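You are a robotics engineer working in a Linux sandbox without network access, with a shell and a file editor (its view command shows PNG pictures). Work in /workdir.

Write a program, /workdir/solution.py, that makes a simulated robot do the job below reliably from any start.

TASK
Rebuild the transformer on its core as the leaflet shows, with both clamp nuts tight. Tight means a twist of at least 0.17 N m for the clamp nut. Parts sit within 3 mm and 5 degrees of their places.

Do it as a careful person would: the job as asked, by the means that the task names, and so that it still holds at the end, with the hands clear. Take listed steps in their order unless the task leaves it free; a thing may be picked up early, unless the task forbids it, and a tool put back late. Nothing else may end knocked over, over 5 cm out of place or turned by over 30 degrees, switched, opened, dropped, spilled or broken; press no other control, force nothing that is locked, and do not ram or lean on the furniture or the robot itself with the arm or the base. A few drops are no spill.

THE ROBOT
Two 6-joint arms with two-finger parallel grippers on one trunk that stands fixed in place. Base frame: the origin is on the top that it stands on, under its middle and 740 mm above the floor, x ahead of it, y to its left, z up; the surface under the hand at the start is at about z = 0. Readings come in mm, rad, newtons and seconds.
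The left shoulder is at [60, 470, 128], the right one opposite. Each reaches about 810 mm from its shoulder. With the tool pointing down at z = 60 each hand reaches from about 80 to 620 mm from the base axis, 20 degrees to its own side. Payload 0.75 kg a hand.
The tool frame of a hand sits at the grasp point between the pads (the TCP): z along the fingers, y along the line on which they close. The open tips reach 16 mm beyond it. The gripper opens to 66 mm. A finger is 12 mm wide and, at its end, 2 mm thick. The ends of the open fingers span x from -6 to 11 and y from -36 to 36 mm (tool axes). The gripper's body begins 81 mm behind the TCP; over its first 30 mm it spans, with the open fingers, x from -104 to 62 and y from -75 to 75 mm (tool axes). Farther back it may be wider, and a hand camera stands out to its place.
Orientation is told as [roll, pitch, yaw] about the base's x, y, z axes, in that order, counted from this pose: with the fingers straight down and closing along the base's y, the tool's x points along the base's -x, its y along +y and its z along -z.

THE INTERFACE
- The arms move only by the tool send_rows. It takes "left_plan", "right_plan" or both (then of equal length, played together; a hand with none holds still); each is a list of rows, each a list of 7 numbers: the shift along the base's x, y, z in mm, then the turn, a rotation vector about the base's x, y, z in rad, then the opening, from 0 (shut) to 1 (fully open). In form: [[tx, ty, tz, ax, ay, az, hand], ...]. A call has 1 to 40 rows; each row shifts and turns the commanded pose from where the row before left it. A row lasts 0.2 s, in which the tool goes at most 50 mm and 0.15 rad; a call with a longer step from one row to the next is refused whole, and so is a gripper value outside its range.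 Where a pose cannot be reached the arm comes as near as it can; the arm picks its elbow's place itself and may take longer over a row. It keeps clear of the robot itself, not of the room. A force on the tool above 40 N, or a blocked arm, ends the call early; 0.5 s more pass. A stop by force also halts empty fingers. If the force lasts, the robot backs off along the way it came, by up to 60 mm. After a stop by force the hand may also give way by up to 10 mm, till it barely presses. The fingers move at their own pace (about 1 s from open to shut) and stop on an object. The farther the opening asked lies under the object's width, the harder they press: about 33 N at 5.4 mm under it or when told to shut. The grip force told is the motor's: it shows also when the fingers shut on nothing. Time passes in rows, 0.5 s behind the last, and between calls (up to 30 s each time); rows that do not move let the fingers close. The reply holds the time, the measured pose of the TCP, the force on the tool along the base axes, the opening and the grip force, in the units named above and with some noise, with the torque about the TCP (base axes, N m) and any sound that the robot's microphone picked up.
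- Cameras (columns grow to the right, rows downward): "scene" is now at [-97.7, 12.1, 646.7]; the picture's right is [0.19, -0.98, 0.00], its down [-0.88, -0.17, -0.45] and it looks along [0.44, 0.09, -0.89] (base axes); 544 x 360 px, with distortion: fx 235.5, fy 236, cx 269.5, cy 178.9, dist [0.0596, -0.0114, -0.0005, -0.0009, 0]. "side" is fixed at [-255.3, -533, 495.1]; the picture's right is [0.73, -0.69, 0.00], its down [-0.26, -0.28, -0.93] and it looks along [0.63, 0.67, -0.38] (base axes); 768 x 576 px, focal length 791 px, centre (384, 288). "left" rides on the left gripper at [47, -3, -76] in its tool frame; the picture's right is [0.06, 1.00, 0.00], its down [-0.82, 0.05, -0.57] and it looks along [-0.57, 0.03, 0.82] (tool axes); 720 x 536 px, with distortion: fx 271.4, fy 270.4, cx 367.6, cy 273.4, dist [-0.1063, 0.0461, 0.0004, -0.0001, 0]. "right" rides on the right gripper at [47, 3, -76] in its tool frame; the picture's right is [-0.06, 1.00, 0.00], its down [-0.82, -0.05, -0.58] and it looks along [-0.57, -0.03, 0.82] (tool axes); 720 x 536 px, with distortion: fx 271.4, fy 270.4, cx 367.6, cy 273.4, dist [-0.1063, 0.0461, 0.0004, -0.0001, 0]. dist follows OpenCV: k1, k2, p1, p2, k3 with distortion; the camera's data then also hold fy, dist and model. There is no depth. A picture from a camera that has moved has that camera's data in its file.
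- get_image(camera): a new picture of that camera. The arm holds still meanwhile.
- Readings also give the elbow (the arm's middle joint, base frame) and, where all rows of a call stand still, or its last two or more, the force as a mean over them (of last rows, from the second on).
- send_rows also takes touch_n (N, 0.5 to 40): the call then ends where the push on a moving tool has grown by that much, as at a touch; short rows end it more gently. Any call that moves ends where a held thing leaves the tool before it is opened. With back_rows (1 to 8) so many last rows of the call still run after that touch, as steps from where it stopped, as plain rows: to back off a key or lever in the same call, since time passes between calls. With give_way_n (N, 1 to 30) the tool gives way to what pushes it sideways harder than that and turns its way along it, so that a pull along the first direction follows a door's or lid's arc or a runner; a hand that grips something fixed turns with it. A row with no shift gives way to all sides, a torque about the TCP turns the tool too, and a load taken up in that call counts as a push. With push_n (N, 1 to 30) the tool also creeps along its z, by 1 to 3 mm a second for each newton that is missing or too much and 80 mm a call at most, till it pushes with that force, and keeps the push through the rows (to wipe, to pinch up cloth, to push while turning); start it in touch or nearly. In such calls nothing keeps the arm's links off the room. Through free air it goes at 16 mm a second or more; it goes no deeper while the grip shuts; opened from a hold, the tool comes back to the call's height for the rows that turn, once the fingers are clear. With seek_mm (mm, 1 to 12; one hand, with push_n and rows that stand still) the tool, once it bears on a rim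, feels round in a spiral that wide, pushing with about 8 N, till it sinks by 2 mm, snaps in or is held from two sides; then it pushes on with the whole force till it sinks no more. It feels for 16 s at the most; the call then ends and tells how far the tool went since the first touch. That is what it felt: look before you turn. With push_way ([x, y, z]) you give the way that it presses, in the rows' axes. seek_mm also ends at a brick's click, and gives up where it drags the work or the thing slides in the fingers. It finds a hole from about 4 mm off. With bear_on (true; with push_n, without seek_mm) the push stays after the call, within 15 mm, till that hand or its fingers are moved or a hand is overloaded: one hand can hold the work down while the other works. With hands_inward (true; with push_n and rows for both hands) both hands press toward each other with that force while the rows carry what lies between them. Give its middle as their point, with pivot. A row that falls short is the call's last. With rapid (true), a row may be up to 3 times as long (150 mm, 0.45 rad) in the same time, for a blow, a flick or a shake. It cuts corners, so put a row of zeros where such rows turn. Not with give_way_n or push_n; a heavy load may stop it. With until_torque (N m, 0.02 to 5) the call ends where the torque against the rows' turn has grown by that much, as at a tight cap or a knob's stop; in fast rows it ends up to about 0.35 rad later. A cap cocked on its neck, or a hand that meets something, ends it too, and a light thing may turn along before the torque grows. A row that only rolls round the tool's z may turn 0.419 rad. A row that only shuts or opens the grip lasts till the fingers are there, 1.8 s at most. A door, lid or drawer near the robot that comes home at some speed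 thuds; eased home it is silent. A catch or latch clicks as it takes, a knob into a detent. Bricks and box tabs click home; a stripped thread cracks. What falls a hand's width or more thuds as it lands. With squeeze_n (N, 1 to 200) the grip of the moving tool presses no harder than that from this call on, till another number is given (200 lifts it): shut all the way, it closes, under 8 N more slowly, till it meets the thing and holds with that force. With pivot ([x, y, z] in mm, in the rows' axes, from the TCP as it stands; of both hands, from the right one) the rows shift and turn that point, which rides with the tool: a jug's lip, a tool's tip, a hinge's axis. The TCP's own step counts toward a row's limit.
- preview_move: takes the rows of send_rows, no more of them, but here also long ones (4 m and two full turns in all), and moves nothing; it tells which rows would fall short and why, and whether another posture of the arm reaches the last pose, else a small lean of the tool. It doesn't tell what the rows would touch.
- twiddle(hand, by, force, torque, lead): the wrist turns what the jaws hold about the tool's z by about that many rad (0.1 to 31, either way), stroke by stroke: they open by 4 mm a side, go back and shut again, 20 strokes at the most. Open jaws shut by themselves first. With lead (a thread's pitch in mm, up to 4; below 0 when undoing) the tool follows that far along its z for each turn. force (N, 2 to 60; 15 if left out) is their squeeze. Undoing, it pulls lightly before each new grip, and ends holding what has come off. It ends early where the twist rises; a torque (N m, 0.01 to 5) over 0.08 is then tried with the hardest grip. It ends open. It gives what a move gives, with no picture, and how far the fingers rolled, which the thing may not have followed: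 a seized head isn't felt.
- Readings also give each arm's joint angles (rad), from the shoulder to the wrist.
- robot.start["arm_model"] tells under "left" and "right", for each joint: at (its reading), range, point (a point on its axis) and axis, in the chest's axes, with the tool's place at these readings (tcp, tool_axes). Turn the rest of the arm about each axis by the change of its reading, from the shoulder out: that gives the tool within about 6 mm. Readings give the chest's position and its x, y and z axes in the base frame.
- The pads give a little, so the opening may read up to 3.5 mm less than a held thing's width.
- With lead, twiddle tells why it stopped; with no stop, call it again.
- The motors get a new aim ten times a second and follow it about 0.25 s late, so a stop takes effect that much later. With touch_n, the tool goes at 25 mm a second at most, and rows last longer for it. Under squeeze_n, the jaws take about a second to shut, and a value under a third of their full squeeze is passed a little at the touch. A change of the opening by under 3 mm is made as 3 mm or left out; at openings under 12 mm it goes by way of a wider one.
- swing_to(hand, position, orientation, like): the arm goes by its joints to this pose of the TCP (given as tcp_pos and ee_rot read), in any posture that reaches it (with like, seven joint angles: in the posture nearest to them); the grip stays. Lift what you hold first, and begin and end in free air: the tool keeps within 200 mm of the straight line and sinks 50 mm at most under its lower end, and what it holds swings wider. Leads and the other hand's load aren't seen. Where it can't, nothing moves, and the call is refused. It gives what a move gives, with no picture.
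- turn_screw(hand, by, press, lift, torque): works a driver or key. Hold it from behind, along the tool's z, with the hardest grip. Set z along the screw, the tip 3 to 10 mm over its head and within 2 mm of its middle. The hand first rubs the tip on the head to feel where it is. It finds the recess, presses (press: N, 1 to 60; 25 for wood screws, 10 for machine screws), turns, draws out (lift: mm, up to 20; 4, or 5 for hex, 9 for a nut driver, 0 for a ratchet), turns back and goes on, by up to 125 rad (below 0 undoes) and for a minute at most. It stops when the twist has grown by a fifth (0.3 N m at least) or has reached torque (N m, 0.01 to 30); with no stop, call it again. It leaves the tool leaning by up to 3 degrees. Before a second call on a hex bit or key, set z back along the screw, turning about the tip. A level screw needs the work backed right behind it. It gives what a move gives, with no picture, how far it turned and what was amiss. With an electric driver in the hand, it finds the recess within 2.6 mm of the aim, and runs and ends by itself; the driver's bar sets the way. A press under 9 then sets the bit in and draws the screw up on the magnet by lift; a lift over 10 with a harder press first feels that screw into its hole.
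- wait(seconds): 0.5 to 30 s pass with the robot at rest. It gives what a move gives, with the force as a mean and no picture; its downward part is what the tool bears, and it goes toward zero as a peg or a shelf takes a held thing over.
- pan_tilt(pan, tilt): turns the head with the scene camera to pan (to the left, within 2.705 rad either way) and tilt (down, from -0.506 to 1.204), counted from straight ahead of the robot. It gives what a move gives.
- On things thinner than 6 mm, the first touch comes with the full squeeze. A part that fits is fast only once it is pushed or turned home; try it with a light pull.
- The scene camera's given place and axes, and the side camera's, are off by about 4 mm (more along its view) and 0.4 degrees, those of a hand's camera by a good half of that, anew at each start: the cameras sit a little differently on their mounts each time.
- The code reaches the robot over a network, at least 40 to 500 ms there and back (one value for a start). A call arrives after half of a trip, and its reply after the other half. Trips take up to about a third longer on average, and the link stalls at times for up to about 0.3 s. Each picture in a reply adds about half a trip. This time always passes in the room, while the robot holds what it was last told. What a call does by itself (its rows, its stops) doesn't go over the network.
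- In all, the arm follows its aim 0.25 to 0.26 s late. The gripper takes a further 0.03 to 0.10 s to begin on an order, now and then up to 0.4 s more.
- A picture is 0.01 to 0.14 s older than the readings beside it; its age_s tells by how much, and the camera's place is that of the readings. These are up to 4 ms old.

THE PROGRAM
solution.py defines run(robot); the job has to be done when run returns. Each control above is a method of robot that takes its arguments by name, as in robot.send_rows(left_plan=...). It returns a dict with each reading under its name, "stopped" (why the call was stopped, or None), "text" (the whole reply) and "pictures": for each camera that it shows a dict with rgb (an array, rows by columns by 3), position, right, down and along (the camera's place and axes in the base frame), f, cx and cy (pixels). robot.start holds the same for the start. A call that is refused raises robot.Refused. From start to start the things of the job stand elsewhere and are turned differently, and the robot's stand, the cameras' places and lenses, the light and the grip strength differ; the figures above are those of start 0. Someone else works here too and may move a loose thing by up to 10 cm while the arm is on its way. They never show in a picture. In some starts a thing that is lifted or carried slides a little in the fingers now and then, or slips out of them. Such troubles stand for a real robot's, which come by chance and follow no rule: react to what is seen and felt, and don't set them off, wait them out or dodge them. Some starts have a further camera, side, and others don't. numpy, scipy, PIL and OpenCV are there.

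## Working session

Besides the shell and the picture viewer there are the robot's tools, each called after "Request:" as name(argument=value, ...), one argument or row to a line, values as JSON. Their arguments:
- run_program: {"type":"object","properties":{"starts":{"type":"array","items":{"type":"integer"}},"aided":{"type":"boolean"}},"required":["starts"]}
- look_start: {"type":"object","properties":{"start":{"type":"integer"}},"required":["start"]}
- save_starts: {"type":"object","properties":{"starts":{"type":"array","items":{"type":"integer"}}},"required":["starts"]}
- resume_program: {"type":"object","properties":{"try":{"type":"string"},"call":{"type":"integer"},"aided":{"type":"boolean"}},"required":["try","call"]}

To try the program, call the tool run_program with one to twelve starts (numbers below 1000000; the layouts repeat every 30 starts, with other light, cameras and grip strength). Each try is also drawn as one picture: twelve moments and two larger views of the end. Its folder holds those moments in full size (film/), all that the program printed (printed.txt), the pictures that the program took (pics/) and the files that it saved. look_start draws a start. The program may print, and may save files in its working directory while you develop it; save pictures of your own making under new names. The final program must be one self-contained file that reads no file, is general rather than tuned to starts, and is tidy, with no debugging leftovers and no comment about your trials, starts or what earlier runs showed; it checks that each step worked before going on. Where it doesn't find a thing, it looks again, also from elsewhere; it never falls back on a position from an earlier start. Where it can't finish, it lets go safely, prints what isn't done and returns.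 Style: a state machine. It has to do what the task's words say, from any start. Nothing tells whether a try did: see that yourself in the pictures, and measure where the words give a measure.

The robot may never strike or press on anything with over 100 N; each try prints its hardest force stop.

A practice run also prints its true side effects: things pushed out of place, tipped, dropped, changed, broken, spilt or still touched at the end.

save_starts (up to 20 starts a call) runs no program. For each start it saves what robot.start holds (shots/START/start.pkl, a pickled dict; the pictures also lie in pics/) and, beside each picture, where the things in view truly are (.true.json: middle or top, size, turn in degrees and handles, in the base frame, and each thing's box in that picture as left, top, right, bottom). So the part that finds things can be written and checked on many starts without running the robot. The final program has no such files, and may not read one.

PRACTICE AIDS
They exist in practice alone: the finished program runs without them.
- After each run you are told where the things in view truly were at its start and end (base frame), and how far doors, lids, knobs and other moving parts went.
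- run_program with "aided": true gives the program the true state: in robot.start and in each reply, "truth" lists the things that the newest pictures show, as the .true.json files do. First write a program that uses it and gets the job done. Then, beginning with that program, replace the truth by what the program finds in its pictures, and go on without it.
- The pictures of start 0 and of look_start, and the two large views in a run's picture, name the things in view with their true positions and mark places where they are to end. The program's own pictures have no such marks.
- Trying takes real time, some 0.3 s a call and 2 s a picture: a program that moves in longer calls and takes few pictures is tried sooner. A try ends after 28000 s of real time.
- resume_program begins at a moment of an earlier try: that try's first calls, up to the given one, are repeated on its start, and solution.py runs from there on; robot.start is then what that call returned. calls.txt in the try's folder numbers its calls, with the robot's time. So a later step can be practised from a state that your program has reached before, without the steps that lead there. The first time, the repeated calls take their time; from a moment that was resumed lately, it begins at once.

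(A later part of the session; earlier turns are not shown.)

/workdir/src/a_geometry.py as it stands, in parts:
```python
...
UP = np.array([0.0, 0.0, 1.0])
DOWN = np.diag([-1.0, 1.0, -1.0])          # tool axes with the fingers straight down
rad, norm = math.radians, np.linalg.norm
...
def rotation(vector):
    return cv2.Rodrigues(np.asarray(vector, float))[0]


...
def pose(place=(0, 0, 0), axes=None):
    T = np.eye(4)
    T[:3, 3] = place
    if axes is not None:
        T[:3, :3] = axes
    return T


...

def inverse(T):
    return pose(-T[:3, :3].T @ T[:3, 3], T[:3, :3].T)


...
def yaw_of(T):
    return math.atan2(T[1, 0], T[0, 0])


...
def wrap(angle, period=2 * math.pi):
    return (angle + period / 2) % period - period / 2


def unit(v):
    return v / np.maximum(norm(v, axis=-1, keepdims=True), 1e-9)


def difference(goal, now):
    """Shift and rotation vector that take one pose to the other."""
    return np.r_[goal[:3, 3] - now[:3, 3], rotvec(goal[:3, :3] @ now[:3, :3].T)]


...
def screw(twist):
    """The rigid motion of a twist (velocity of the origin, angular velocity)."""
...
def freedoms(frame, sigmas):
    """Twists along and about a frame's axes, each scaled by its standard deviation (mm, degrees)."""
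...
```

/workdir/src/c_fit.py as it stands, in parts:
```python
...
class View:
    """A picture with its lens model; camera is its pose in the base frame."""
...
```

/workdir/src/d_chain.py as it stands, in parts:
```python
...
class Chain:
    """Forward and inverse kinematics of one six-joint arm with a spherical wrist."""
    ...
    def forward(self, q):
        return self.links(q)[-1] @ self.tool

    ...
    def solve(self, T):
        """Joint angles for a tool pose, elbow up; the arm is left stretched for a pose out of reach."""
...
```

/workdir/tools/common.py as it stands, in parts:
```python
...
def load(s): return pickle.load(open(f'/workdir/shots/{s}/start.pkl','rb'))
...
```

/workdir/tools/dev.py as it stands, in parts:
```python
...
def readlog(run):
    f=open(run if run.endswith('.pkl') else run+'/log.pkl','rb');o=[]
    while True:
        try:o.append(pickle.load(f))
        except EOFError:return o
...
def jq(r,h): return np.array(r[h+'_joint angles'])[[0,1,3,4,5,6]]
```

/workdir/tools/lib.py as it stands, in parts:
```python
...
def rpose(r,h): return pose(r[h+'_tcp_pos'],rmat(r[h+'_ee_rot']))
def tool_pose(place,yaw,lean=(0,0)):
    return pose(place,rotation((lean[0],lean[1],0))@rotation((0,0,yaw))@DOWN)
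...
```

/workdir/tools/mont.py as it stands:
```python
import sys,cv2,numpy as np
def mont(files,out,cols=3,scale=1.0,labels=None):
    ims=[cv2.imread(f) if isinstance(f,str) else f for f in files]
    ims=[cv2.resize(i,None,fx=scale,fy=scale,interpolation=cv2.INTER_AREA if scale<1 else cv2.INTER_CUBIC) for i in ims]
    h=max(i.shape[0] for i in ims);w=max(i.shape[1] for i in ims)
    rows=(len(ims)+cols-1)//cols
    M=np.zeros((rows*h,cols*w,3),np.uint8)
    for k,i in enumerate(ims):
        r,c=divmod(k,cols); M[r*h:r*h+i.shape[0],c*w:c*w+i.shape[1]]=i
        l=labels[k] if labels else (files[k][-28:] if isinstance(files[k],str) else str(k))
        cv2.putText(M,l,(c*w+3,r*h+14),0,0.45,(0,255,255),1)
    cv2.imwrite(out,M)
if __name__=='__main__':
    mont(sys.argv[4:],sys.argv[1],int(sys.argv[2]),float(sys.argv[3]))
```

```bash
cd /workdir && cat src/c_fit.py && cat src/d_chain.py && cat tools/lib.py
```

```text
# ---------------------------------------------------------------- fitting models to pictures

CHANNELS = np.array([[1 / 3, 1 / 3, 1 / 3], [1, 0, -1]])      # brightness and redness, from log colours


class View:
    """A picture with its lens model; camera is its pose in the base frame."""

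    def __init__(self, picture):
        self.rgb = cv2.GaussianBlur(np.asarray(picture["rgb"], np.float32), (0, 0), 0.6)
        self.focal = np.array([picture["f"], picture.get("fy", picture["f"])])
        self.centre = np.array([picture["cx"], picture["cy"]]) + PIXEL_ORIGIN
        self.dist = np.array(picture.get("dist", np.zeros(5)), float)
        u, _, v = np.linalg.svd(np.array([picture["right"], picture["down"], picture["along"]]).T)
        self.camera = pose(picture["position"], u @ v)
        self.size = np.array(self.rgb.shape[1::-1])
        self.distances = None

    def distort(self, xy):
        k1, k2, p1, p2, k3 = self.dist
        x, y = xy[..., 0], xy[..., 1]
        r2 = np.minimum(x * x + y * y, 4.0)
        g = 1 + r2 * (k1 + r2 * (k2 + r2 * k3))
        return np.stack([x * g + 2 * p1 * x * y + p2 * (r2 + 2 * x * x),
                         y * g + p1 * (r2 + 2 * y * y) + 2 * p2 * x * y], -1)

    def project(self, points):
        local = apply(inverse(self.camera), points)
        return self.distort(local[..., :2] / np.maximum(local[..., 2:], 1.0)) * self.focal + self.centre

    def rays(self, pixels):
        seen = (np.asarray(pixels, float) - self.centre) / self.focal
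        xy = seen.copy()
        for _ in range(12):
            xy += 0.9 * (seen - self.distort(xy))
        return unit(np.concatenate([xy, np.ones_like(xy[..., :1])], -1)) @ self.camera[:3, :3].T

    def inside(self, pixels, margin=4):
        return ((pixels > margin) & (pixels < self.size - 1 - margin)).all(-1)

    def colours(self, pixels):
        """Colours at a two-dimensional array of pixel places."""
        return cv2.remap(self.rgb, pixels.astype(np.float32), None, cv2.INTER_LINEAR,
                         borderMode=cv2.BORDER_REPLICATE)


class Outline:
    """The edges of a posed shape that a view should show, given the other bodies round it."""

    def __init__(self, view, shape, T, others=()):
        eye = view.camera[:3, 3]
        edges = shape.edges
        sight = edges[:, :3] - apply(inverse(T), eye)
        front1, front2 = ((edges[:, k:k + 3] * sight).sum(1) < 0 for k in (6, 9))
        mark = edges[:, 12] > 0
        rounded = ((edges[:, 6:9] * edges[:, 9:12]).sum(1) > 0.8) & ~mark
        edges = edges[np.where(rounded, front1 != front2, front1 | front2)]
        points = apply(T, edges[:, :3])
        pixels = view.project(points)
        along = view.project(points + 0.5 * edges[:, 3:6] @ T[:3, :3].T) - pixels
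        scale = view.focal[0] / norm(points - eye, axis=1)
        keep = view.inside(pixels) & (norm(along, axis=1) > 0.1 * scale)
        spread = 2 * shape.spacing * norm(along[keep], axis=1)
        edges, points, pixels, along = edges[keep], points[keep], pixels[keep], unit(along[keep])
        across = np.c_[-along[:, 1], along[:, 0]]
        bodies = [(shape, T), *others]
        distance = norm(points - eye, axis=1)
        keep = cast(bodies, eye, unit(points - eye))[0] > distance - 1.5
        (d1, m1, n1), (d2, m2, n2) = (cast(bodies, eye, view.rays(pixels + s * across)) for s in (-0.8, 0.8))
        far1, far2 = np.minimum(d1, 1e4), np.minimum(d2, 1e4)
        keep &= (m1 != m2) | ((n1 * n2).sum(1) < 0.7) | (abs(far1 - far2) > 8) | (edges[:, 12] > 0)
        keep &= (np.minimum(d1, d2) > distance - 8) & (m1 != FINGER) & (m2 != FINGER)
        self.local, self.pixels = edges[keep, :3], pixels[keep]
        self.along, self.across = along[keep], across[keep]
        self.sides = np.c_[m1, m2][keep]
        self.mark = edges[keep, 12] > 0
        # sign tells which way the brightness (channel 0) or the redness (channel 1) must step, if known.
        before, after = self.sides.T
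        self.channel = (REDNESS[before] != REDNESS[after]).astype(int)
        brightening = DARK[before] * (after == TABLE) - DARK[after] * (before == TABLE)
        self.sign = np.where(self.channel, np.sign(REDNESS[after] - REDNESS[before]), brightening)
        # Crowded points count less, and so do lower edges, which contact shadows blur.
        self.worth = np.minimum(1, spread[keep] / 2) * np.where(edges[keep, 11] < 0, 0.4, 1)

    def __len__(self):
        return len(self.local)

    def find(self, view, span, count=4):
        """Offsets and strengths of the best steps in colour across each edge point."""
        offsets = np.arange(-span - 1, span + 1.1, 0.5)
        line = self.pixels[:, None] + offsets[:, None] * self.across[:, None]
        profile = sum(view.colours(line + s * self.along[:, None]) for s in (-1.5, 0, 1.5)) / 3
        step = profile[:, 2:] - profile[:, :-2]
        size = norm(step, axis=2)
        logs = np.log(profile + 15) @ CHANNELS.T
        way = np.take_along_axis(logs[:, 2:] - logs[:, :-2], self.channel[:, None, None], 2)[..., 0]
        way *= self.sign[:, None]
        before, middle, after = size[:, :-2], size[:, 1:-1], size[:, 2:]
        peaks = np.where((middle > before) & (middle >= after), middle, 0)
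        place = offsets[2:-2] + 0.25 * (before - after) / np.minimum(before - 2 * middle + after, -1e-6)
        contrast = peaks / (norm(profile[:, 2:-2], axis=2) + 30)
        contrast = np.where(self.sign[:, None] != 0, np.maximum(way[:, 1:-1], 0) * (peaks > 0), contrast)
        best = np.argsort(-contrast, axis=1)[:, :count]
        contrast = np.take_along_axis(contrast, best, 1)
        typical = np.where(self.sign != 0, 0.08, 0.03)[:, None]
        strength = contrast ** 2 / (contrast ** 2 + typical ** 2)
        return np.take_along_axis(place, best, 1), strength


class Fit:
    """A shape's pose fitted to a view. The pose moves by the twists in free, each with a unit prior."""

    def __init__(self, view, shape, T, free, others=(), attached=(), start=None, spans=(8, 4, 2.5)):
        self.amounts = np.zeros(len(free)) if start is None else np.array(start, float)
        self.score, self.count = 0.0, 0
        self.information = np.eye(len(free))
        for span in spans:
            self.pose = screw(self.amounts @ free) @ T
            self.outline = Outline(view, shape, self.pose, [*others, *((s, self.pose @ P) for s, P in attached)])
            if len(self.outline) < 12:
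                self.score = 0.0
                return
            self.settle(view, free, span)
        self.pose = screw(self.amounts @ free) @ T

    def settle(self, view, free, span):
        """Match edge points softly to the steps found, tightening the match as the pose converges."""
        outline = self.outline
        place, strength = outline.find(view, span)
        points = apply(self.pose, outline.local)
        moved = points + 1e-2 * (free[:, None, :3] + np.cross(free[:, None, 3:], points))
        J = ((view.project(moved) - outline.pixels) * outline.across).sum(2).T / 1e-2
        change = np.zeros(len(free))
        for sigma in np.geomspace(span / 2, max(0.6, span / 6), 8):
            error = place - (J @ change)[:, None]
            weight = strength * np.exp(-0.5 * (error / sigma) ** 2)
            weight *= outline.worth[:, None] / (weight.sum(1, keepdims=True) + 0.15)
            trust = EDGE_TRUST / sigma ** 2
            self.information = trust * (J.T * weight.sum(1)) @ J + np.eye(len(free))
            change += np.linalg.solve(self.information,
                                      trust * J.T @ (weight * error).sum(1) - self.amounts - change)
        self.amounts = self.amounts + change
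        error = place - (J @ change)[:, None]
        self.support = (strength * np.exp(-0.5 * (error / 0.8) ** 2)).max(1)
        self.score, self.count = float(np.average(self.support, weights=outline.worth)), outline.worth.sum()
        self.weight, self.error = weight, error


def edge_distances(view):
    """For each channel and 16 directions, each pixel's distance to the nearest step up in that direction."""
    logs = np.log(cv2.GaussianBlur(view.rgb, (0, 0), 0.9) + 15) @ CHANNELS.T.astype(np.float32)
    maps = []
    for image, threshold in zip(cv2.split(logs), (130, 250)):
        dx, dy = (np.int16(cv2.Sobel(image, cv2.CV_32F, *d) * 1000) for d in ((1, 0), (0, 1)))
        edges = cv2.Canny(dx, dy, threshold / 2, threshold, L2gradient=True) > 0
        angle = np.arctan2(dy, dx)
        maps.append([cv2.distanceTransform(np.uint8(~(edges & (abs(wrap(angle - k * math.pi / 8)) < 0.33))),
                                           cv2.DIST_L2, 3) for k in range(16)])
    return np.array(maps)


def search(view, shape, T, free, others=(), attached=(), tries=3):
    """The best Fit over the whole prior: a swarm of poses is annealed, and its best few are refined."""
    outline = Outline(view, shape, T, [*others, *((s, T @ P) for s, P in attached)])
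    if len(outline) < 12:
        return Fit(view, shape, T, free, others, attached)
    if view.distances is None:
        view.distances = edge_distances(view)
    random = np.random.default_rng(len(outline))
    weight = np.where(outline.sign != 0, 1.0, 0.3) * outline.worth
    chosen = random.choice(len(outline), min(len(outline), 140), replace=False, p=weight / weight.sum())
    points, sign, channel = apply(T, outline.local[chosen]), outline.sign[chosen], outline.channel[chosen]
    ahead = view.rays(outline.pixels[chosen] + outline.along[chosen])
    ahead = view.camera[:3, 3] + ahead * norm(points - view.camera[:3, 3], axis=1, keepdims=True)

    def rate(swarm, blur):
        twists = swarm @ free
        v, w = twists[:, :3], twists[:, 3:]
        turn = Rotation.from_rotvec(w).as_matrix().transpose(0, 2, 1)
        shift = (v + np.cross(w, v) / 2 + np.cross(w, np.cross(w, v)) / 6)[:, None]
        pixels = view.project(points @ turn + shift)
        along = view.project(ahead @ turn + shift) - pixels
        way = np.rint(np.arctan2(along[..., 0], -along[..., 1]) * 8 / math.pi).astype(int)
        u, r = np.clip(np.rint(pixels), 0, view.size - 1).astype(int).transpose(2, 0, 1)
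        distance = np.minimum(np.where(sign >= 0, view.distances[channel, way % 16, r, u], 99),
                              np.where(sign <= 0, view.distances[channel, (way + 8) % 16, r, u], 99))
        match = np.where(view.inside(pixels), 1 / (1 + (distance / blur) ** 2), 0.25)
        return np.average(match, 1, weight[chosen]) - 0.003 * (swarm ** 2).sum(1)

    moved = points + 1e-2 * (free[:, None, :3] + np.cross(free[:, None, 3:], points))
    J = (view.project(moved) - view.project(points)).reshape(len(free), -1) / 1e-2
    metric = J @ J.T / len(points)
    swarm = random.normal(size=(3000, len(free))) * 1.2
    swarm[0] = 0
    for blur in (6, 4, 3, 2, 1.5):
        parents = swarm[np.argsort(-rate(swarm, blur))[:40]]
        spread = np.linalg.cholesky(np.linalg.inv(metric / (0.5 * blur) ** 2 + 4 * np.eye(len(free))))
        swarm = np.vstack([parents, np.repeat(parents, 15, 0) + random.normal(size=(600, len(free))) @ spread.T])
    starts = []
    for a in swarm[np.argsort(-rate(swarm, 1.5))[:200]]:
        if len(starts) < tries and all((a - b) @ metric @ (a - b) > 9 for b in starts):
            starts.append(a)
    fits = [Fit(view, shape, T, free, others, attached, a, spans=(5, 3, 2.5)) for a in starts]
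    return max(fits, key=lambda fit: fit.score - 0.002 * fit.amounts @ fit.amounts)


# ---------------------------------------------------------------- the arms

def turn_between(axis, u, v):
    """The angle about an axis that takes the direction u to v."""
    return math.atan2(axis @ np.cross(u, v), u @ v - (axis @ u) * (axis @ v))


class Chain:
    """Forward and inverse kinematics of one six-joint arm with a spherical wrist."""

    def __init__(self, model, chest):
        real = [i for i, axis in enumerate(model["axis"]) if any(axis)]
        self.at, self.range = np.array(model["at"])[real], np.array(model["range"])[real]
        self.axes = unit(np.array(model["axis"])[real])
        self.points = np.array(model["point"])[real] + chest
        u, _, v = np.linalg.svd(np.array(model["tool_axes"]).T)
        self.tool = pose(np.array(model["tcp"]) + chest, u @ v)
        self.shoulder = self.points[1]

    def links(self, q):
        """The rigid motion of each link from the model's posture."""
        moves = [np.eye(4)]
        for axis, point, angle in zip(self.axes, self.points, q - self.at):
            R = rotation(axis * angle)
            moves.append(moves[-1] @ pose(point - R @ point, R))
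        return moves[1:]

    def forward(self, q):
        return self.links(q)[-1] @ self.tool

    def twists(self, q):
        """Each joint's twist in the base frame."""
        moves = self.links(q)
        axes = np.array([T[:3, :3] @ a for T, a in zip(moves, self.axes)])
        points = np.array([apply(T, p) for T, p in zip(moves, self.points)])
        return np.c_[np.cross(points, axes), axes]

    def wrist(self, T):
        return apply(T @ inverse(self.tool), self.points[4])

    def solve(self, T):
        """Joint angles for a tool pose, elbow up; the arm is left stretched for a pose out of reach."""
        a, (_, shoulder, elbow, _, wrist, _) = self.axes, self.points
        upper, fore, goal = elbow - shoulder, wrist - elbow, self.wrist(T) - shoulder
        t0 = turn_between(a[0], upper + fore, goal)
        bend = turn_between(a[2], upper, fore)
        cosine = (goal @ goal - upper @ upper - fore @ fore) / (2 * norm(upper) * norm(fore))
        t2 = math.copysign(math.acos(np.clip(cosine, -1, 1)), bend) - bend
        t1 = turn_between(a[1], upper + rotation(a[2] * t2) @ fore, rotation(-a[0] * t0) @ goal)
        arm = rotation(a[0] * t0) @ rotation(a[1] * t1) @ rotation(a[2] * t2)
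        rest = arm.T @ T[:3, :3] @ self.tool[:3, :3].T
        bend = turn_between(a[4], a[3], a[5])
        t4 = math.copysign(math.acos(np.clip(a[3] @ rest @ a[5], -1, 1)), bend) - bend
        t3 = turn_between(a[3], rotation(a[4] * t4) @ a[5], rest @ a[5])
        t5 = turn_between(a[5], a[4], (rotation(a[3] * t3) @ rotation(a[4] * t4)).T @ rest @ a[4])
        return wrap(self.at + (t0, t1, t2, t3, t4, t5))


import glob,sys
sys.path.insert(0,'/workdir/tools')
from common import *
from dev import *
from mont import mont
PIXEL_ORIGIN=-0.5
EDGE_TRUST=0.1
for _f in sorted(glob.glob('/workdir/src/*.py')):
    exec(compile(open(_f).read(),_f,'exec'))
def draw(view,fits,scale=1,box=None,g=0.6):
    im=gain(view.rgb,g)
    if box is None: box=(0,0,*view.size)
    if box=='auto':
        px=np.vstack([(f.outline if hasattr(f,'outline') else f).pixels for f in fits]); lo=np.maximum(px.min(0)-15,0).astype(int);hi=np.minimum(px.max(0)+15,view.size).astype(int);box=(*lo,*(hi-lo))
    x,y,w,h=box
    if scale>20: scale=scale/max(w,h)
    im=cv2.resize(im[y:y+h,x:x+w],None,fx=scale,fy=scale,interpolation=cv2.INTER_CUBIC)
    for f in fits:
        if hasattr(f,'outline'):
            if not f.count: continue
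            px=view.project(apply(f.pose,f.outline.local));sup=f.support if len(f.support)==len(px) else np.zeros(len(px))
        else: px=f.pixels;sup=np.ones(len(px))
        for p,s in zip(px,sup):
            q=(p-[x,y]+0.5)*scale-0.5
            cv2.circle(im,(int(round(q[0]*4)),int(round(q[1]*4))),3,(0,255,0) if s>0.4 else (0,0,255),-1,cv2.LINE_AA,2)
    return im
def tpose(t): return flat_pose(t['centre'][0],t['centre'][1],rad(t['yaw']),t['foot_top_z'][0])
def rpose(r,h): return pose(r[h+'_tcp_pos'],rmat(r[h+'_ee_rot']))
def tool_pose(place,yaw,lean=(0,0)):
    return pose(place,rotation((lean[0],lean[1],0))@rotation((0,0,yaw))@DOWN)
KIND={'transformer core':'core','bare winding':'bare winding','taped winding':'taped winding','iron yoke':'yoke','clamp bar':'clamp bar','small iron shunt':'shunt','clamp nut':'nut','leaflet':'leaflet'}
```

```bash
cd /workdir && cat tools/dev.py && cat tools/common.py && cat tools/t11.py && cat solution.py && cat tools/mont.py && cat tools/plot.py
```

```text
import numpy as np, pickle, os, time
from scipy.spatial.transform import Rotation as Rot
R0=np.diag([-1.,1,-1])
def rmat(rpy): return Rot.from_euler('xyz',rpy).as_matrix()@R0
class Log:
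    """Wraps the robot and records every call."""
    def __init__(s,robot,name='log.pkl'):
        s.r=robot;s.start=robot.start;s.Refused=robot.Refused;s.f=open(name,'wb');s.n=0
        pickle.dump(('start',{},robot.start),s.f)
    def note(s,*a): pickle.dump(('note',a,{}),s.f);s.f.flush()
    def __getattr__(s,k):
        fn=getattr(s.r,k)
        def call(**kw):
            r=fn(**kw);s.n+=1
            pickle.dump((k,kw,r),s.f);s.f.flush();return r
        return call
def readlog(run):
    f=open(run if run.endswith('.pkl') else run+'/log.pkl','rb');o=[]
    while True:
        try:o.append(pickle.load(f))
        except EOFError:return o
def extra(r):
    return [l for l in r['text'].split('\n') if not l.startswith(('left_','right_','chest','head pan','t:')) and 'joints allow' not in l]
class Simple:
    def __init__(s,robot):
        s.r=robot;st=robot.start;s.last=st
        s.cmd={h:[np.array(st[h+'_tcp_pos']),rmat(st[h+'_ee_rot'])] for h in('left','right')}
    def go(s,h,p,R,op=1,step=35,rest=1,**kw):
        p=np.array(p,float)
        if np.ndim(R)==1:R=rmat(R)
        d=p-s.cmd[h][0]; a=Rot.from_matrix(R@s.cmd[h][1].T).as_rotvec()
        n=int(max(1,np.ceil(np.linalg.norm(d)/step),np.ceil(np.linalg.norm(a)/0.14)))
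        r=s.r.send_rows(**{h+'_plan':[[*(d/n),*(a/n),op]]*n+[[0]*6+[op]]*rest},**kw)
        s.cmd[h]=[p,R];s.last=r
        e=extra(r)
        if e or r['stopped']:print(h,p,r['stopped'],e)
        return r
class Kin:
    def __init__(s,model):
        k=[0,1,3,4,5,6]
        s.at=np.array(model['at'])[k];s.ax=np.array(model['axis'])[k];s.ax/=np.linalg.norm(s.ax,axis=1)[:,None]
        s.pt=np.array(model['point'])[k]+[0,0,128];s.p0=np.array(model['tcp'])+[0,0,128.]
        u,_,v=np.linalg.svd(np.array(model['tool_axes']).T);s.R0=u@v
    def fk(s,q,jac=False):
        R=np.eye(3);t=np.zeros(3);A=[];P=[]
        for a,p,d in zip(s.ax,s.pt,q-s.at):
            A.append(R@a);P.append(R@p+t)
            Q=Rot.from_rotvec(a*d).as_matrix();t=t+R@(p-Q@p);R=R@Q
        p=R@s.p0+t;R=R@s.R0
        if jac:
            A=np.array(A);return p,R,np.vstack([np.cross(A,p-np.array(P)).T,A.T])
        return p,R
    def ik(s,p,R,q):
        q=np.array(q,float)
        for i in range(30):
            a,B,J=s.fk(q,True);e=np.r_[p-a,Rot.from_matrix(R@B.T).as_rotvec()]
            d=np.linalg.solve(J,e);q=q+d*min(1,0.3/max(abs(d).max(),1e-9))
            if abs(d).max()<1e-7:break
        return q
def jq(r,h): return np.array(r[h+'_joint angles'])[[0,1,3,4,5,6]]
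import json,pickle,glob,numpy as np,cv2
def load(s): return pickle.load(open(f'/workdir/shots/{s}/start.pkl','rb'))
def truth(s):
    T={}
    for f in glob.glob(f'/workdir/shots/{s}/pics/*.true.json'):
        for t in json.load(open(f))['things']:
            T[(t['name'],tuple(t['centre']))]=t
    return [t for k,t in sorted(T.items())]
def loadpic(stem):
    p=json.load(open(stem+'.json')); p['rgb']=cv2.imread(stem+'.png')[:,:,::-1].copy()
    for k in('position','right','down','along','dist'):
        if k in p: p[k]=np.array(p[k],float)
    return p
def proj(p,X):
    X=np.asarray(X,float)-p['position']; x=X@p['right'];y=X@p['down'];z=X@p['along']
    x=x/z;y=y/z
    if 'dist' in p:
        k1,k2,p1,p2,k3=p['dist'];r2=x*x+y*y;g=1+k1*r2+k2*r2*r2+k3*r2**3
        x,y=x*g+2*p1*x*y+p2*(r2+2*x*x),y*g+p1*(r2+2*y*y)+2*p2*x*y
    return np.stack([p['f']*x+p['cx'],p.get('fy',p['f'])*y+p['cy']],-1)
def gain(rgb,g=0.7):
    x=rgb.astype(np.float32);x=x/np.percentile(x,98)
    return np.ascontiguousarray((np.clip(x,0,1)**g*255).astype(np.uint8)[:,:,::-1])
def picsof(L):
    o=[];tag=None
    for k,a,r in L:
        if k=='note':tag=a[0]
        elif k=='get_image':o.append((tag,a['camera'],r['pictures'][a['camera']],r))
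    return o
from ba import *
np.set_printoptions(suppress=True,linewidth=200)
res=pickle.load(open('view/mounts.pkl','rb'))
def tips(op=66,xn=7,xf=-4,zt=17,yi=0.5,yo=1.5,bx=-28,by=7.5,ox=20,oy=21):
    s=Shape(1.5)
    for sg in(1,-1):
        m=np.array([1,sg,1.]);o=np.array([0,op/2,0])
        pts=(np.array([(xn,yi,zt),(xf,yi,zt),(xn,yo,zt),(xf,yo,zt),(bx,by,-50),(ox,oy,-38),(ox,by,-38),(bx,oy,-50)])+o)*m
        s.hull(pts,BLACK)
        s.line(pts[1],pts[1]+(pts[4]-pts[1])*0.7,-UP*0+[1,0,0],[1,0,0],1);s.line(pts[2],pts[2]+(pts[5]-pts[2])*0.55,[1,0,0],[1,0,0],1);s.line(pts[0],pts[1],[0,-sg,0],[0,-sg,0],1)
    s.edges[:,6:9]=s.edges[:,9:12]=[0.7,0,-0.7]
    s.solids=[(np.array([[0,0,1,1000.],[0,0,-1,-1001.]]),BLACK,None)]
    return s
items=[];par=dict(xn=7,xf=-4,zt=17,yi=0.5,yo=1.5,bx=-28,by=7.5,ox=20,oy=21)
for s in range(30):
    st=load(s)
    for h in('left','right'):
        v=View(st['pictures'][h]);v.camera=res[2,h][0];fr=freedoms(v.camera,(2,2,3.5,0.2,0.2,0.2));f=search(v,tips(**par),np.eye(4),fr);v.distances=None
        items.append(dict(view=v,T=np.eye(4),free=fr,others=[],a=f.amounts,fit=f,key=(s,h)))
adjust(tips,par,['xn','xf','zt','yi','yo','by','oy'],items,8,3,verbose=False);adjust(tips,par,['xn','xf','zt','yi','yo','by','oy'],items,8,2)
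sh={m['key']:(inverse(m['fit'].pose)@m['view'].camera)[:3,3]-m['view'].camera[:3,3] for m in items}
A=np.array(list(sh.values()));print('mean',A.mean(0).round(2),'sd',A.std(0).round(2))
for k in res:print(k,sh[k].round(1),(res[k][1][:3,3]-res[k][0][:3,3]).round(1))
mont([draw(items[i]['view'],[items[i]['fit']],600,'auto') for i in(0,3,8,15)],'view/m1.png',2,1)
import sys; sys.path.insert(0,'/workdir/tools')
from lib import *
def run(robot):
    robot=Log(robot);S=Simple(robot);st=robot.start
    core=[t for t in st['truth'] if t['name']=='transformer core'][0];c=np.array(core['centre'][:2])
    rng=np.random.default_rng(1)
    for h,o in(('left','right'),('right','left')):
        sg=1 if h=='left' else -1
        S.go(o,[280,-sg*450,230],[0,0,0])
        C=Chain(st['arm_model'][h],[0,0,128]);n=0;yaw0=0;lean0=np.zeros(2)
        while n<26:
            a=rng.uniform(-np.pi,np.pi);d=rng.choice([0,30,80,140,200]);p=np.r_[c+d*np.array([np.cos(a),np.sin(a)]),rng.uniform(150,190) if d<150 else rng.uniform(80,160)]
            yaw=wrap(a+np.pi+rng.uniform(-0.4,0.4));lean=rng.normal(size=2)*0.15*(n%3==0)
            T=tool_pose(p,yaw,lean);q=C.solve(T);q2=C.solve(tool_pose([p[0],p[1],170],yaw,lean))
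            if q2[2]<0.4 or q[2]<0.4 or abs(q[5])>2.6 or p[0]>450 or norm(p[:2])<200 or q[2]>2.6:continue
            yaw=yaw+2*np.pi*round((math.atan2(p[1]-sg*470,p[0]-60)-yaw)/2/np.pi)
            p0=S.cmd[h][0];p0=np.r_[p0[:2],170];S.go(h,p0,S.cmd[h][1],rest=0)
            for u in(0.34,0.67,1):S.go(h,p0+(np.r_[p[:2],170]-p0)*u,tool_pose(p,yaw0+(yaw-yaw0)*u,lean0+(lean-lean0)*u)[:3,:3],rest=0)
            S.go(h,p,T[:3,:3]);yaw0=yaw;lean0=lean;n+=1
            robot.note('cal');robot.get_image(camera=h)
            if n%2:
                S.go(h,p+rng.normal(size=3)*[6,6,0]+[0,0,8],T[:3,:3]);robot.get_image(camera=h)
        p0=S.cmd[h][0];S.go(h,np.r_[p0[:2],190],S.cmd[h][1])
        for u in(0.34,0.67,1):S.go(h,np.r_[p0[:2],190],tool_pose(p,yaw0*(1-u),lean0*(1-u))[:3,:3],rest=0)
import sys,cv2,numpy as np
def mont(files,out,cols=3,scale=1.0,labels=None):
    ims=[cv2.imread(f) if isinstance(f,str) else f for f in files]
    ims=[cv2.resize(i,None,fx=scale,fy=scale,interpolation=cv2.INTER_AREA if scale<1 else cv2.INTER_CUBIC) for i in ims]
    h=max(i.shape[0] for i in ims);w=max(i.shape[1] for i in ims)
    rows=(len(ims)+cols-1)//cols
    M=np.zeros((rows*h,cols*w,3),np.uint8)
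    for k,i in enumerate(ims):
        r,c=divmod(k,cols); M[r*h:r*h+i.shape[0],c*w:c*w+i.shape[1]]=i
        l=labels[k] if labels else (files[k][-28:] if isinstance(files[k],str) else str(k))
        cv2.putText(M,l,(c*w+3,r*h+14),0,0.45,(0,255,255),1)
    cv2.imwrite(out,M)
if __name__=='__main__':
    mont(sys.argv[4:],sys.argv[1],int(sys.argv[2]),float(sys.argv[3]))
import cv2,numpy as np
COL=[(200,0,0),(0,140,0),(0,0,220),(160,0,160),(0,150,200),(0,0,0),(150,150,0)]
def plot(series,w=400,h=260,title='',dots=False):
    im=np.full((h,w,3),255,np.uint8)
    X=np.concatenate([np.asarray(s[0],float) for s in series]);Y=np.concatenate([np.asarray(s[1],float) for s in series])
    x0,x1,y0,y1=X.min(),X.max()+1e-9,Y.min(),Y.max()+1e-9
    f=lambda x,y:(int(45+(x-x0)/(x1-x0)*(w-55)),int(h-18-(y-y0)/(y1-y0)*(h-40)))
    if y0<0<y1:cv2.line(im,f(x0,0),f(x1,0),(200,200,200))
    for k,(x,y) in enumerate(series):
        pts=[f(a,b) for a,b in zip(x,y)]
        if not dots:cv2.polylines(im,[np.array(pts)],False,COL[k%7],1,cv2.LINE_AA)
        for p in pts:cv2.circle(im,p,2 if dots else 1,COL[k%7],-1)
    for t,p in((f'{y1:.3g}',(1,30)),(f'{y0:.3g}',(1,h-18)),(f'{x0:.3g}',(45,h-3)),(f'{x1:.3g}',(w-45,h-3)),(title,(60,12))):cv2.putText(im,t,p,0,0.42,(0,0,0),1,cv2.LINE_AA)
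    return im
```

View /workdir/start0/pics/000_scene.png

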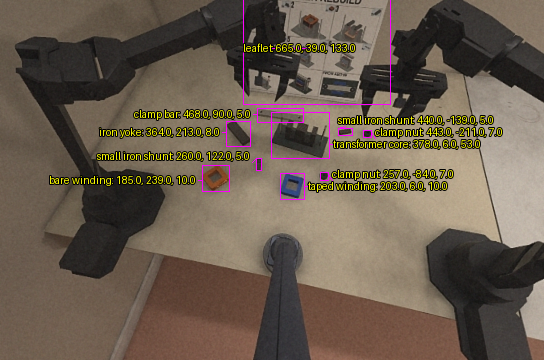

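```bash
cd /workdir && ls runs/005_start1 runs/004_start1/pics | head -80; cat shots/0/pics/*scene*.true.json | head -c 2500; python3 -c "
import sys;sys.path.insert(0,'tools')
from lib import *
st=load(0);print(st.keys());print(st['text']);print(st['arm_model']['left'])"
```

```text
runs/004_start1/pics:
000_left.json
000_left.png
000_right.json
000_right.png
000_scene.json
000_scene.png
000_side.json
000_side.png
006_left.json
006_left.png
010_left.json
010_left.png
015_left.json
015_left.png
020_left.json
020_left.png
024_left.json
024_left.png
029_left.json
029_left.png
034_left.json
034_left.png
038_left.json
038_left.png
043_left.json
043_left.png
048_left.json
048_left.png
052_left.json
052_left.png
057_left.json
057_left.png
062_left.json
062_left.png
066_left.json
066_left.png
072_left.json
072_left.png
075_left.json
075_left.png
080_left.json
080_left.png
082_left.json
082_left.png
087_left.json
087_left.png
089_left.json
089_left.png
094_left.json
094_left.png
096_left.json
096_left.png
102_right.json
102_right.png
104_right.json
104_right.png
109_right.json
109_right.png
112_right.json
112_right.png
117_right.json
117_right.png
119_right.json
119_right.png
124_right.json
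124_right.png
126_right.json
126_right.png
131_right.json
131_right.png
133_right.json
133_right.png
136_right.json
136_right.png
139_right.json
139_right.png
141_side.json
141_side.png

{"time_s": 0.0, "things": [{"name": "transformer core", "centre": [378.0, 6.0, 53.0], "size": [176.0, 84.0, 106.0], "yaw": -99.0, "tilt": 0, "foot_top_z": [0.0, 106.0], "box": [271, 112, 329, 158]}, {"name": "bare winding", "centre": [185.0, 239.0, 10.0], "size": [62.0, 58.0, 19.0], "yaw": -40.0, "tilt": 0, "foot_top_z": [0.0, 19.0], "box": [202, 165, 229, 191]}, {"name": "taped winding", "centre": [203.0, 6.0, 10.0], "size": [62.0, 58.0, 19.0], "yaw": 174.0, "tilt": 0, "foot_top_z": [0.0, 19.0], "box": [280, 173, 304, 199]}, {"name": "iron yoke", "centre": [364.0, 213.0, 8.0], "size": [96.0, 32.0, 16.0], "yaw": -132.0, "tilt": 0, "foot_top_z": [0.0, 16.0], "box": [226, 121, 250, 146]}, {"name": "clamp bar", "centre": [468.0, 90.0, 5.0], "size": [160.0, 24.0, 10.0], "yaw": -90.0, "tilt": 0, "foot_top_z": [0.0, 10.0], "box": [257, 108, 303, 122]}, {"name": "small iron shunt", "centre": [260.0, 122.0, 5.0], "size": [14.0, 40.0, 9.0], "yaw": 100.0, "tilt": 0, "foot_top_z": [0.0, 9.0], "box": [256, 158, 261, 170]}, {"name": "small iron shunt", "centre": [440.0, -139.0, 5.0], "size": [14.0, 40.0, 9.0], "yaw": -158.0, "tilt": 0, "foot_top_z": [0.0, 9.0], "box": [338, 128, 352, 135]}, {"name": "clamp nut", "centre": [443.0, -211.0, 7.0], "size": [24.0, 24.0, 14.0], "yaw": 48.0, "tilt": 0, "foot_top_z": [0.0, 14.0], "box": [363, 130, 371, 137]}, {"name": "clamp nut", "centre": [257.0, -84.0, 7.0], "size": [24.0, 24.0, 14.0], "yaw": -138.0, "tilt": 0, "foot_top_z": [0.0, 14.0], "box": [320, 172, 328, 180]}, {"name": "leaflet", "centre": [665.0, 39.0, 133.0], "size": [420.0, 193.0, 265.0], "yaw":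 -89.0, "tilt": 0, "foot_top_z": [0.0, 265.0], "box": [243, -6, 390, 104]}]}dict_keys(['stopped', 'text', 't', 'left_tcp_pos', 'left_ee_rot', 'left_force', 'left_wrist_torque', 'left_opening', 'left_finger_force', 'left_joint angles', 'left_elbow', 'right_tcp_pos', 'right_ee_rot', 'right_force', 'right_wrist_torque', 'right_opening', 'right_finger_force', 'right_joint angles', 'right_elbow', 'chest position', 'chest axes', 'head pan, tilt', 'pictures', 'arm_model'])
t: 0.0
left_tcp_pos: [331.4, 119.9, 229.6]
left_ee_rot: [0.012, 0.011, -0.005]
left_force: [-0.6, 0.4, 0.2]
left_wrist_torque: [0.0, -0.04, 0.0]
left_opening: 66.0
left_finger_force: 0.1
left_joint angles: [0.911, 0.309, 0.0, 1.148, 0.002, 1.7, 0.904]
left_elbow: [150.9, 353.0, 396.0]
right_tcp_pos: [313.0, -162.6, 230.6]
right_ee_rot: [-0.012, 0.009, 0.003]
right_force: [0.3, 1.1, -0.5]
right_wrist_torque: [0.02, -0.05, -0.02]
right_opening: 66.0
right_finger_force: 0.1
right_joint angles: [0.883, 0.141, 0.0, 1.384, 0.0, 1.63, 0.88]
right_elbow: [123.9, -392.1, 417.0]
chest position: [0.0, -0.0, 128.0]
chest axes: [[1.0, -0.0002, 0.0], [0.0002, 1.0, 0.0], [0.0, 0.0, 1.0]]
head pan, tilt: [0.192, 1.105]
{'at': [0.91106, 0.30945, 0.0, 1.1486, 0.00105, 1.70065, 0.90443], 'range': [[-3.05433, 3.05433], [-1.81514, 1.22173], [0.0, 0.0], [0.03491, 3.10669], [-3.05433, 3.05433], [-1.8326, 2.19911], [-3.05433, 3.05433]], 'point': [[60.0, 470.0, -48.0], [60.0, 470.0, 0.0], [60.0, 470.0, 0.0], [150.8, 353.0, 267.7], [272.6, 196.0, 290.2], [333.5, 117.5, 301.4], [332.3, 118.8, 196.7]], 'axis': [[0.0, 0.0, -1.0], [0.7901, 0.613, 0.0], [0.0, 0.0, 0.0], [0.7901, 0.613, 0.0], [-0.6091, 0.7851, -0.1126], [0.7902, 0.6129, -0.0011], [0.0113, -0.0128, 0.9999]], 'slides': [False, False, False, False, False, False, False], 'tcp':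 [331.3, 120.0, 101.7], 'tool_axes': [[-0.9999, 0.0058, 0.0106], [0.0059, 0.9999, 0.0127], [-0.0105, 0.0128, -0.9999]]}
```

```bash
cd /workdir && cat > tools/t12.py <<'E'
from lib import *
np.set_printoptions(suppress=True,linewidth=200,precision=3)
L=readlog('runs/006_start10');st=L[0][2];h='left'
C=Chain(st['arm_model'][h],[0,0,128]);D=[];Q=[]
u=2*np.pi/4096
for k,a,r in L:
    if k=='send_rows' and h+'_plan' in a:
        q=jq(r,h);D.append(difference(rpose(r,h),C.forward(q)));Q.append((q,C.solve(rpose(r,h))))
D=np.array(D);print(D.mean(0)*[1,1,1,1e3,1e3,1e3],D.std(0)*[1,1,1,1e3,1e3,1e3])
Q=np.array(Q)
for j in range(6):
    print(j,[abs(np.exp(2j*np.pi*Q[:,k,j]/u).mean()).round(2) for k in(0,1)],((Q[:,0,j]-Q[:,1,j]).std()*1e3).round(2))
r=[r for k,a,r in L if k=='send_rows'][5];print(r['text']);print({k:v for k,v in r.items() if k.startswith('left')})
r=[r for k,a,r in L if k=='get_image'][5];print({k:v for k,v in r['pictures']['left'].items() if k!='rgb'})
E
python3 tools/t12.py
```

```text
[0.011 0.047 0.035 0.164 0.132 0.099] [0.26  0.228 0.32  1.045 0.954 1.075]
0 [np.float64(0.07), np.float64(0.01)] 0.67
1 [np.float64(0.17), np.float64(0.01)] 0.82
2 [np.float64(0.06), np.float64(0.07)] 1.06
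3 [np.float64(0.23), np.float64(0.05)] 0.81
4 [np.float64(0.13), np.float64(0.08)] 1.09
5 [np.float64(0.03), np.float64(0.18)] 1.07
t: 8.0
left_tcp_pos: [198.6, 262.2, 121.0]
left_ee_rot: [-0.001, 0.035, -1.039]
left_force: [0.1, 0.0, 3.3]
left_wrist_torque: [0.13, 0.13, 0.04]
left_opening: 65.9
left_finger_force: 0.1
left_joint angles: [0.983, -0.265, 0.0, 2.222, -0.002, 1.222, -0.056]
left_elbow: [48.0, 488.0, 432.9]
right_tcp_pos: [279.9, -449.0, 231.1]
right_ee_rot: [0.003, 0.003, -0.002]
right_force: [3.7, 0.3, 2.5]
right_wrist_torque: [-0.05, 0.14, 0.0]
right_opening: 65.9
right_finger_force: 0.0
right_joint angles: [0.093, -0.454, 0.0, 2.002, 0.003, 1.599, 0.093]
right_elbow: [-18.2, -477.1, 424.1]
left joints allow a turn about the tool's z of: [2.967, -2.967]
chest position: [-0.0, 0.0, 127.8]
chest axes: [[1.0, 0.0, 0.0], [0.0, 1.0, 0.0], [0.0, 0.0, 1.0]]
head pan, tilt: [0.14, 1.133]
{'left_tcp_pos': [198.6, 262.2, 121.0], 'left_ee_rot': [-0.001, 0.035, -1.039], 'left_force': [0.1, 0.0, 3.3], 'left_wrist_torque': [0.13, 0.13, 0.04], 'left_opening': 65.9, 'left_finger_force': 0.1, 'left_joint angles': [0.983, -0.265, 0.0, 2.222, -0.002, 1.222, -0.056], 'left_elbow': [48.0, 488.0, 432.9], "left joints allow a turn about the tool's z of": [2.967, -2.967]}
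{'position': array([184.1, 164.8, 225.1]), 'right': array([ 0.417,  0.877, -0.237]), 'down': array([ 0.76 , -0.194,  0.621]), 'along': array([ 0.499, -0.439, -0.747]), 'f': 271.4, 'cx': 367.6, 'cy': 273.4, 'fy': 270.4, 'dist': array([-0.106,  0.046,  0.   , -0.   ,  0.   ]), 'model': 'radial', 'age_s': 0.097}
```

```bash
cd /workdir && cat >> tools/t12.py <<'E'
R=[r for k,a,r in L if k=='send_rows'][3:60]
print(np.array([[*r['right_tcp_pos'],*np.array(r['right_ee_rot'])*1e3,*jq(r,'right')*1e3] for r in R]).std(0))
print(np.array([[*r['right_tcp_pos'],*np.array(r['right_ee_rot'])*1e3,*jq(r,'right')*1e3] for r in R])[:8])
for j in range(6):
    us=np.linspace(1.2e-3,2e-3,20001)
    for k in(0,1):
        c=abs(np.exp(2j*np.pi*Q[:,k,j][None]/us[:,None]).mean(1));print(j,k,us[c.argmax()]*1e3,c.max().round(2),end=' | ')
    print()
E
python3 tools/t12.py | tail -15
```

```text
[0.239 0.167 0.144 0.5   1.737 0.991 0.861 2.107 1.226 0.    0.839 0.   ]
[[ 280.1 -448.9  231.3    3.     3.    -2.    93.  -454.  2000.     3.  1599.    93. ]
 [ 280.  -448.9  231.2    3.     3.    -2.    93.  -454.  2000.     3.  1599.    93. ]
 [ 279.9 -449.   231.1    3.     3.    -2.    93.  -454.  2002.     3.  1599.    93. ]
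 [ 279.9 -449.   231.1    3.     3.    -2.    93.  -454.  2002.     3.  1599.    93. ]
 [ 279.8 -449.1  231.1    3.     3.    -2.    93.  -454.  2002.     3.  1599.    93. ]
 [ 279.8 -449.1  231.1    3.     3.    -2.    93.  -456.  2002.     3.  1599.    93. ]
 [ 279.7 -449.1  231.1    3.     3.    -2.    93.  -456.  2002.     3.  1599.    93. ]
 [ 279.7 -449.1  231.     3.     3.    -2.    93.  -456.  2002.     3.  1599.    93. ]]
0 0 1.74524 0.58 | 0 1 1.3234 0.21 | 
1 0 1.74516 0.47 | 1 1 1.52976 0.21 | 
2 0 1.7448400000000002 0.56 | 2 1 1.35388 0.2 | 
3 0 1.7469199999999998 0.58 | 3 1 1.2371999999999999 0.21 | 
4 0 1.74548 0.54 | 4 1 1.2 0.2 | 
5 0 1.7454 0.55 | 5 1 1.3668399999999998 0.25 | 
```

```bash
cd /workdir && python3 - <<'E'
import re
p='src/c_fit.py';s=open(p).read()
s=s.replace('''CHANNELS = np.array([[1 / 3, 1 / 3, 1 / 3], [1, 0, -1]])      # brightness and redness, from log colours
''','''CHANNELS = np.array([[1 / 3, 1 / 3, 1 / 3], [1, 0, -1]])      # brightness and redness, from log colours
PIXEL_ORIGIN = -0.5                                           # the lens data count from a pixel's corner
EDGE_TRUST = 0.1                                              # neighbouring edge points err alike
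''')
open(p,'w').write(s)
p='tools/lib.py';s=open(p).read()
s=s.replace("PIXEL_ORIGIN=-0.5\nEDGE_TRUST=0.1\n","")
s=s.replace('''def tool_pose(place,yaw,lean=(0,0)):
    return pose(place,rotation((lean[0],lean[1],0))@rotation((0,0,yaw))@DOWN)
''','')
open(p,'w').write(s)
p='src/a_geometry.py';s=open(p).read()
s=s.replace('''def inverse(T):''','''def tool_pose(place, yaw, lean=(0, 0)):
    """A pose with the fingers down, turned by yaw and then leaned by a level rotation vector."""
    return pose(place, rotation((*lean, 0)) @ rotation((0, 0, yaw)) @ DOWN)


def inverse(T):''')
open(p,'w').write(s)
p='src/d_chain.py';s=open(p).read()
s=s.replace('''    def wrist(self, T):''','''    def jacobian(self, q):
        """How the joints shift the TCP and turn the tool."""
        twists = self.twists(q)
        return np.c_[twists[:, :3] + np.cross(twists[:, 3:], self.forward(q)[:3, 3]), twists[:, 3:]].T

    def wrist(self, T):''')
open(p,'w').write(s.rstrip()+'\n\n\n')
E
cat > src/e_arm.py <<'E'
class Belief:
    """A Kalman filter over the arms' calibration errors and the places of the things on the table."""

    def __init__(self):
        self.mean, self.covariance = np.zeros(0), np.zeros((0, 0))

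    def add(self, values, sigmas):
        index = np.arange(len(values)) + len(self.mean)
        self.mean = np.pad(self.mean, (0, len(values)))
        self.covariance = np.pad(self.covariance, (0, len(values)))
        self.reset(index, values, sigmas)
        return index

    def reset(self, index, values, sigmas):
        self.mean[index] = values
        self.covariance[index] = self.covariance[:, index] = 0
        self.covariance[index, index] = np.square(sigmas)

    def spread(self, index, twists, noise):
        """Six twists that span what the given variables and the noise leave open."""
        S = twists.T @ self.covariance[np.ix_(index, index)] @ twists + noise.T @ noise
        return np.linalg.cholesky(S).T

    def update(self, index, twists, free, fit):
        """Take in a Fit that was made along the twists of spread."""
        gain = self.covariance[:, index] @ twists @ np.linalg.inv(free)
        change = gain @ fit.amounts
        self.mean += change
        self.covariance -= gain @ (np.eye(6) - np.linalg.inv(fit.information)) @ gain.T
        self.covariance += np.diag((0.03 * change) ** 2)


JOINT_ERRORS = np.array([25, 12, 20, 45, 35, 30]) / 1000
MOUNT_ERRORS = (2.2, 2.2, 3.0, 0.25, 0.25, 0.25)
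PICTURE_NOISE = (0.4, 0.4, 0.4, 0.12, 0.12, 0.12)
READING_WEIGHTS = 1 / np.array([0.08] * 3 + [0.0006] * 9)
ROW_TURN = 0.13


class Arm:
    """One arm with its camera. Poses are true ones: the calibration errors are taken out."""

    def __init__(self, robot, side, belief):
        start = robot.start
        self.robot, self.side, self.belief = robot, side, belief
        self.chain = Chain(start["arm_model"][side], np.array(start["chest position"]))
        self.index = belief.add(np.zeros(12), [*JOINT_ERRORS, *np.ones(6)])
        self.play = np.zeros(6)             # how far friction leaves each joint behind its aim
        self.grip = 1.0
        self.read(start)
        self.given_mount = inverse(self.chain.forward(self.q)) @ View(start["pictures"][side]).camera

    def read(self, reply):
        """Blend the coarse joint angles with the finer reading of the tool's pose."""
        get = lambda name: np.array(reply[f"{self.side}_{name}"], float)
        q = np.delete(get("joint angles"), 2)
        told = pose(get("tcp_pos"), Rotation.from_euler("xyz", get("ee_rot")).as_matrix() @ DOWN)
        rows = np.vstack([self.chain.jacobian(q), np.eye(6)]) * READING_WEIGHTS[:, None]
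        error = np.r_[difference(told, self.chain.forward(q)), np.zeros(6)] * READING_WEIGHTS
        self.q = q + np.linalg.lstsq(rows, error, rcond=None)[0]
        self.opening, self.reply = float(get("opening")), reply

    @property
    def offsets(self):
        return self.belief.mean[self.index[:6]]

    @property
    def tool(self):
        return self.chain.forward(self.q + self.offsets)

    @property
    def mount(self):
        return self.given_mount @ screw(self.belief.mean[self.index[6:]] @ freedoms(np.eye(4), MOUNT_ERRORS))

    @property
    def camera(self):
        return self.tool @ self.mount

    def joints_for(self, T):
        return self.chain.solve(T) - self.offsets

    def view(self):
        view = View(self.robot.get_image(camera=self.side)["pictures"][self.side])
        view.camera = self.camera
        return view

    def friction(self, q):
        """Each joint's play, which grows with the load on it."""
        reach = norm((self.chain.wrist(self.chain.forward(q)) - self.chain.shoulder)[:2])
        return np.array([3, 1 + reach / 34, 8, 2.5, 4, 3.5]) / 1000

    def send(self, rows, **options):
        for k in range(0, len(rows), 40):
            plan = [[*map(float, row), self.grip] for row in rows[k:k + 40]]
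            self.read(self.robot.send_rows(**{f"{self.side}_plan": plan}, **options))
            if self.reply["stopped"]:
                break
        return self.reply["stopped"]

    def follow(self, path, rest=1):
        """Go through joint postures, taking up each joint's play where it turns back."""
        before, play = self.q, self.play
        aim = self.chain.forward(before + play)
        band, rows = self.friction(path[-1]), []
        for last, q in zip([before, *path], path):
            turning = (q - last) * np.sign(play) < -0.0005
            play = np.where(turning | (abs(play) < band) & (abs(q - last) > 0.0005), np.sign(q - last) * band, play)
            goal = self.chain.forward(q + play)
            step = difference(goal, aim)
            count = math.ceil(max(norm(step[:3]) / 49, norm(step[3:]) / 0.149, 1))
            rows += [step / count] * count
            aim = goal
        stopped = self.send(rows + [np.zeros(6)] * rest)
        moved = self.q - (path[-2] if len(path) > 4 else before)
        lag = path[-1] + play - self.q
        self.play = np.where(abs(self.q - before) > 0.003, np.sign(play) * band, np.clip(lag, -band, band))
        return stopped

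    def line(self, start, goal, pace):
        """Joint postures along a straight line; the wrist rolls within its range."""
        ends = []
        for T in (start, goal):
            lean = np.cross(-UP, T[:3, 2])
            lean = unit(lean) * math.asin(min(1.0, norm(lean)))
            yaw = yaw_of(rotation(-lean) @ T[:3, :3] @ DOWN)
            q = self.chain.solve(T)
            ends.append(np.r_[T[:3, 3], lean[:2], q[5] - q[0] + wrap(yaw - q[5] + q[0])])
        a, b = ends
        count = math.ceil(max(norm(b[:3] - a[:3]) / pace, norm(b[3:] - a[3:]) / ROW_TURN, 1))
        return [self.joints_for(tool_pose(p[:3], p[5], p[3:5])) for p in np.linspace(a, b, count + 1)[1:]]

    def move(self, *goals, pace=30):
        path = [q for start, goal in zip([self.tool, *goals], goals) for q in self.line(start, goal, pace)]
        return self.follow(path)

    def settle(self, goal, tolerance=0.5, tries=5):
        """Creep up on a pose; True once it is reached."""
        for _ in range(tries):
            error = difference(goal, self.tool)
            if norm(error[:3]) < tolerance and norm(error[3:]) < tolerance / 60:
                return True
            self.move(goal)
        return False

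    def set_grip(self, width):
        self.grip = float(np.clip(width / 66, 0, 1))
        self.send([np.zeros(6)] * 2)


E
python3 - <<'E'
import sys;sys.path.insert(0,'/workdir/tools')
from lib import *
st=load(0)
for h in('left','right'):
    C=Chain(st['arm_model'][h],[0,0,128])
    for p,y in(((300,100,100),0),((300,100,100),1),((300,470,100),0),((300,-470,100),0),((200,-200,100),-1)):
        q=C.solve(tool_pose(p,y));print(h,p,y,q.round(2),(q[5]-q[0]).round(2),(q[5]+q[0]).round(2))
E
```

```text
left (300, 100, 100) 0 [1.   0.34 1.54 0.   1.26 0.99] -0.0 1.99
left (300, 100, 100) 1 [1.   0.34 1.54 0.   1.26 1.99] 1.0 2.99
left (300, 470, 100) 0 [-0.   -0.29  2.32 -0.    1.11 -0.  ] -0.0 -0.0
left (300, -470, 100) 0 [1.32 1.2  0.2  0.   1.75 1.32] -0.0 2.64
left (200, -200, 100) -1 [1.36 1.13 0.2  0.   1.82 0.36] -1.0 1.73
right (300, 100, 100) 0 [1.17 1.1  0.2  0.   1.84 1.17] -0.0 2.34
right (300, 100, 100) 1 [1.17 1.1  0.2  0.   1.84 0.17] -1.0 1.34
right (300, 470, 100) 0 [1.32 1.2  0.2  0.   1.75 1.32] -0.0 2.64
right (300, -470, 100) 0 [ 0.   -0.29  2.32 -0.    1.11 -0.  ] -0.0 -0.0
right (200, -200, 100) -1 [ 1.09 -0.08  2.11  0.    1.11  2.09] 1.0 3.18
```

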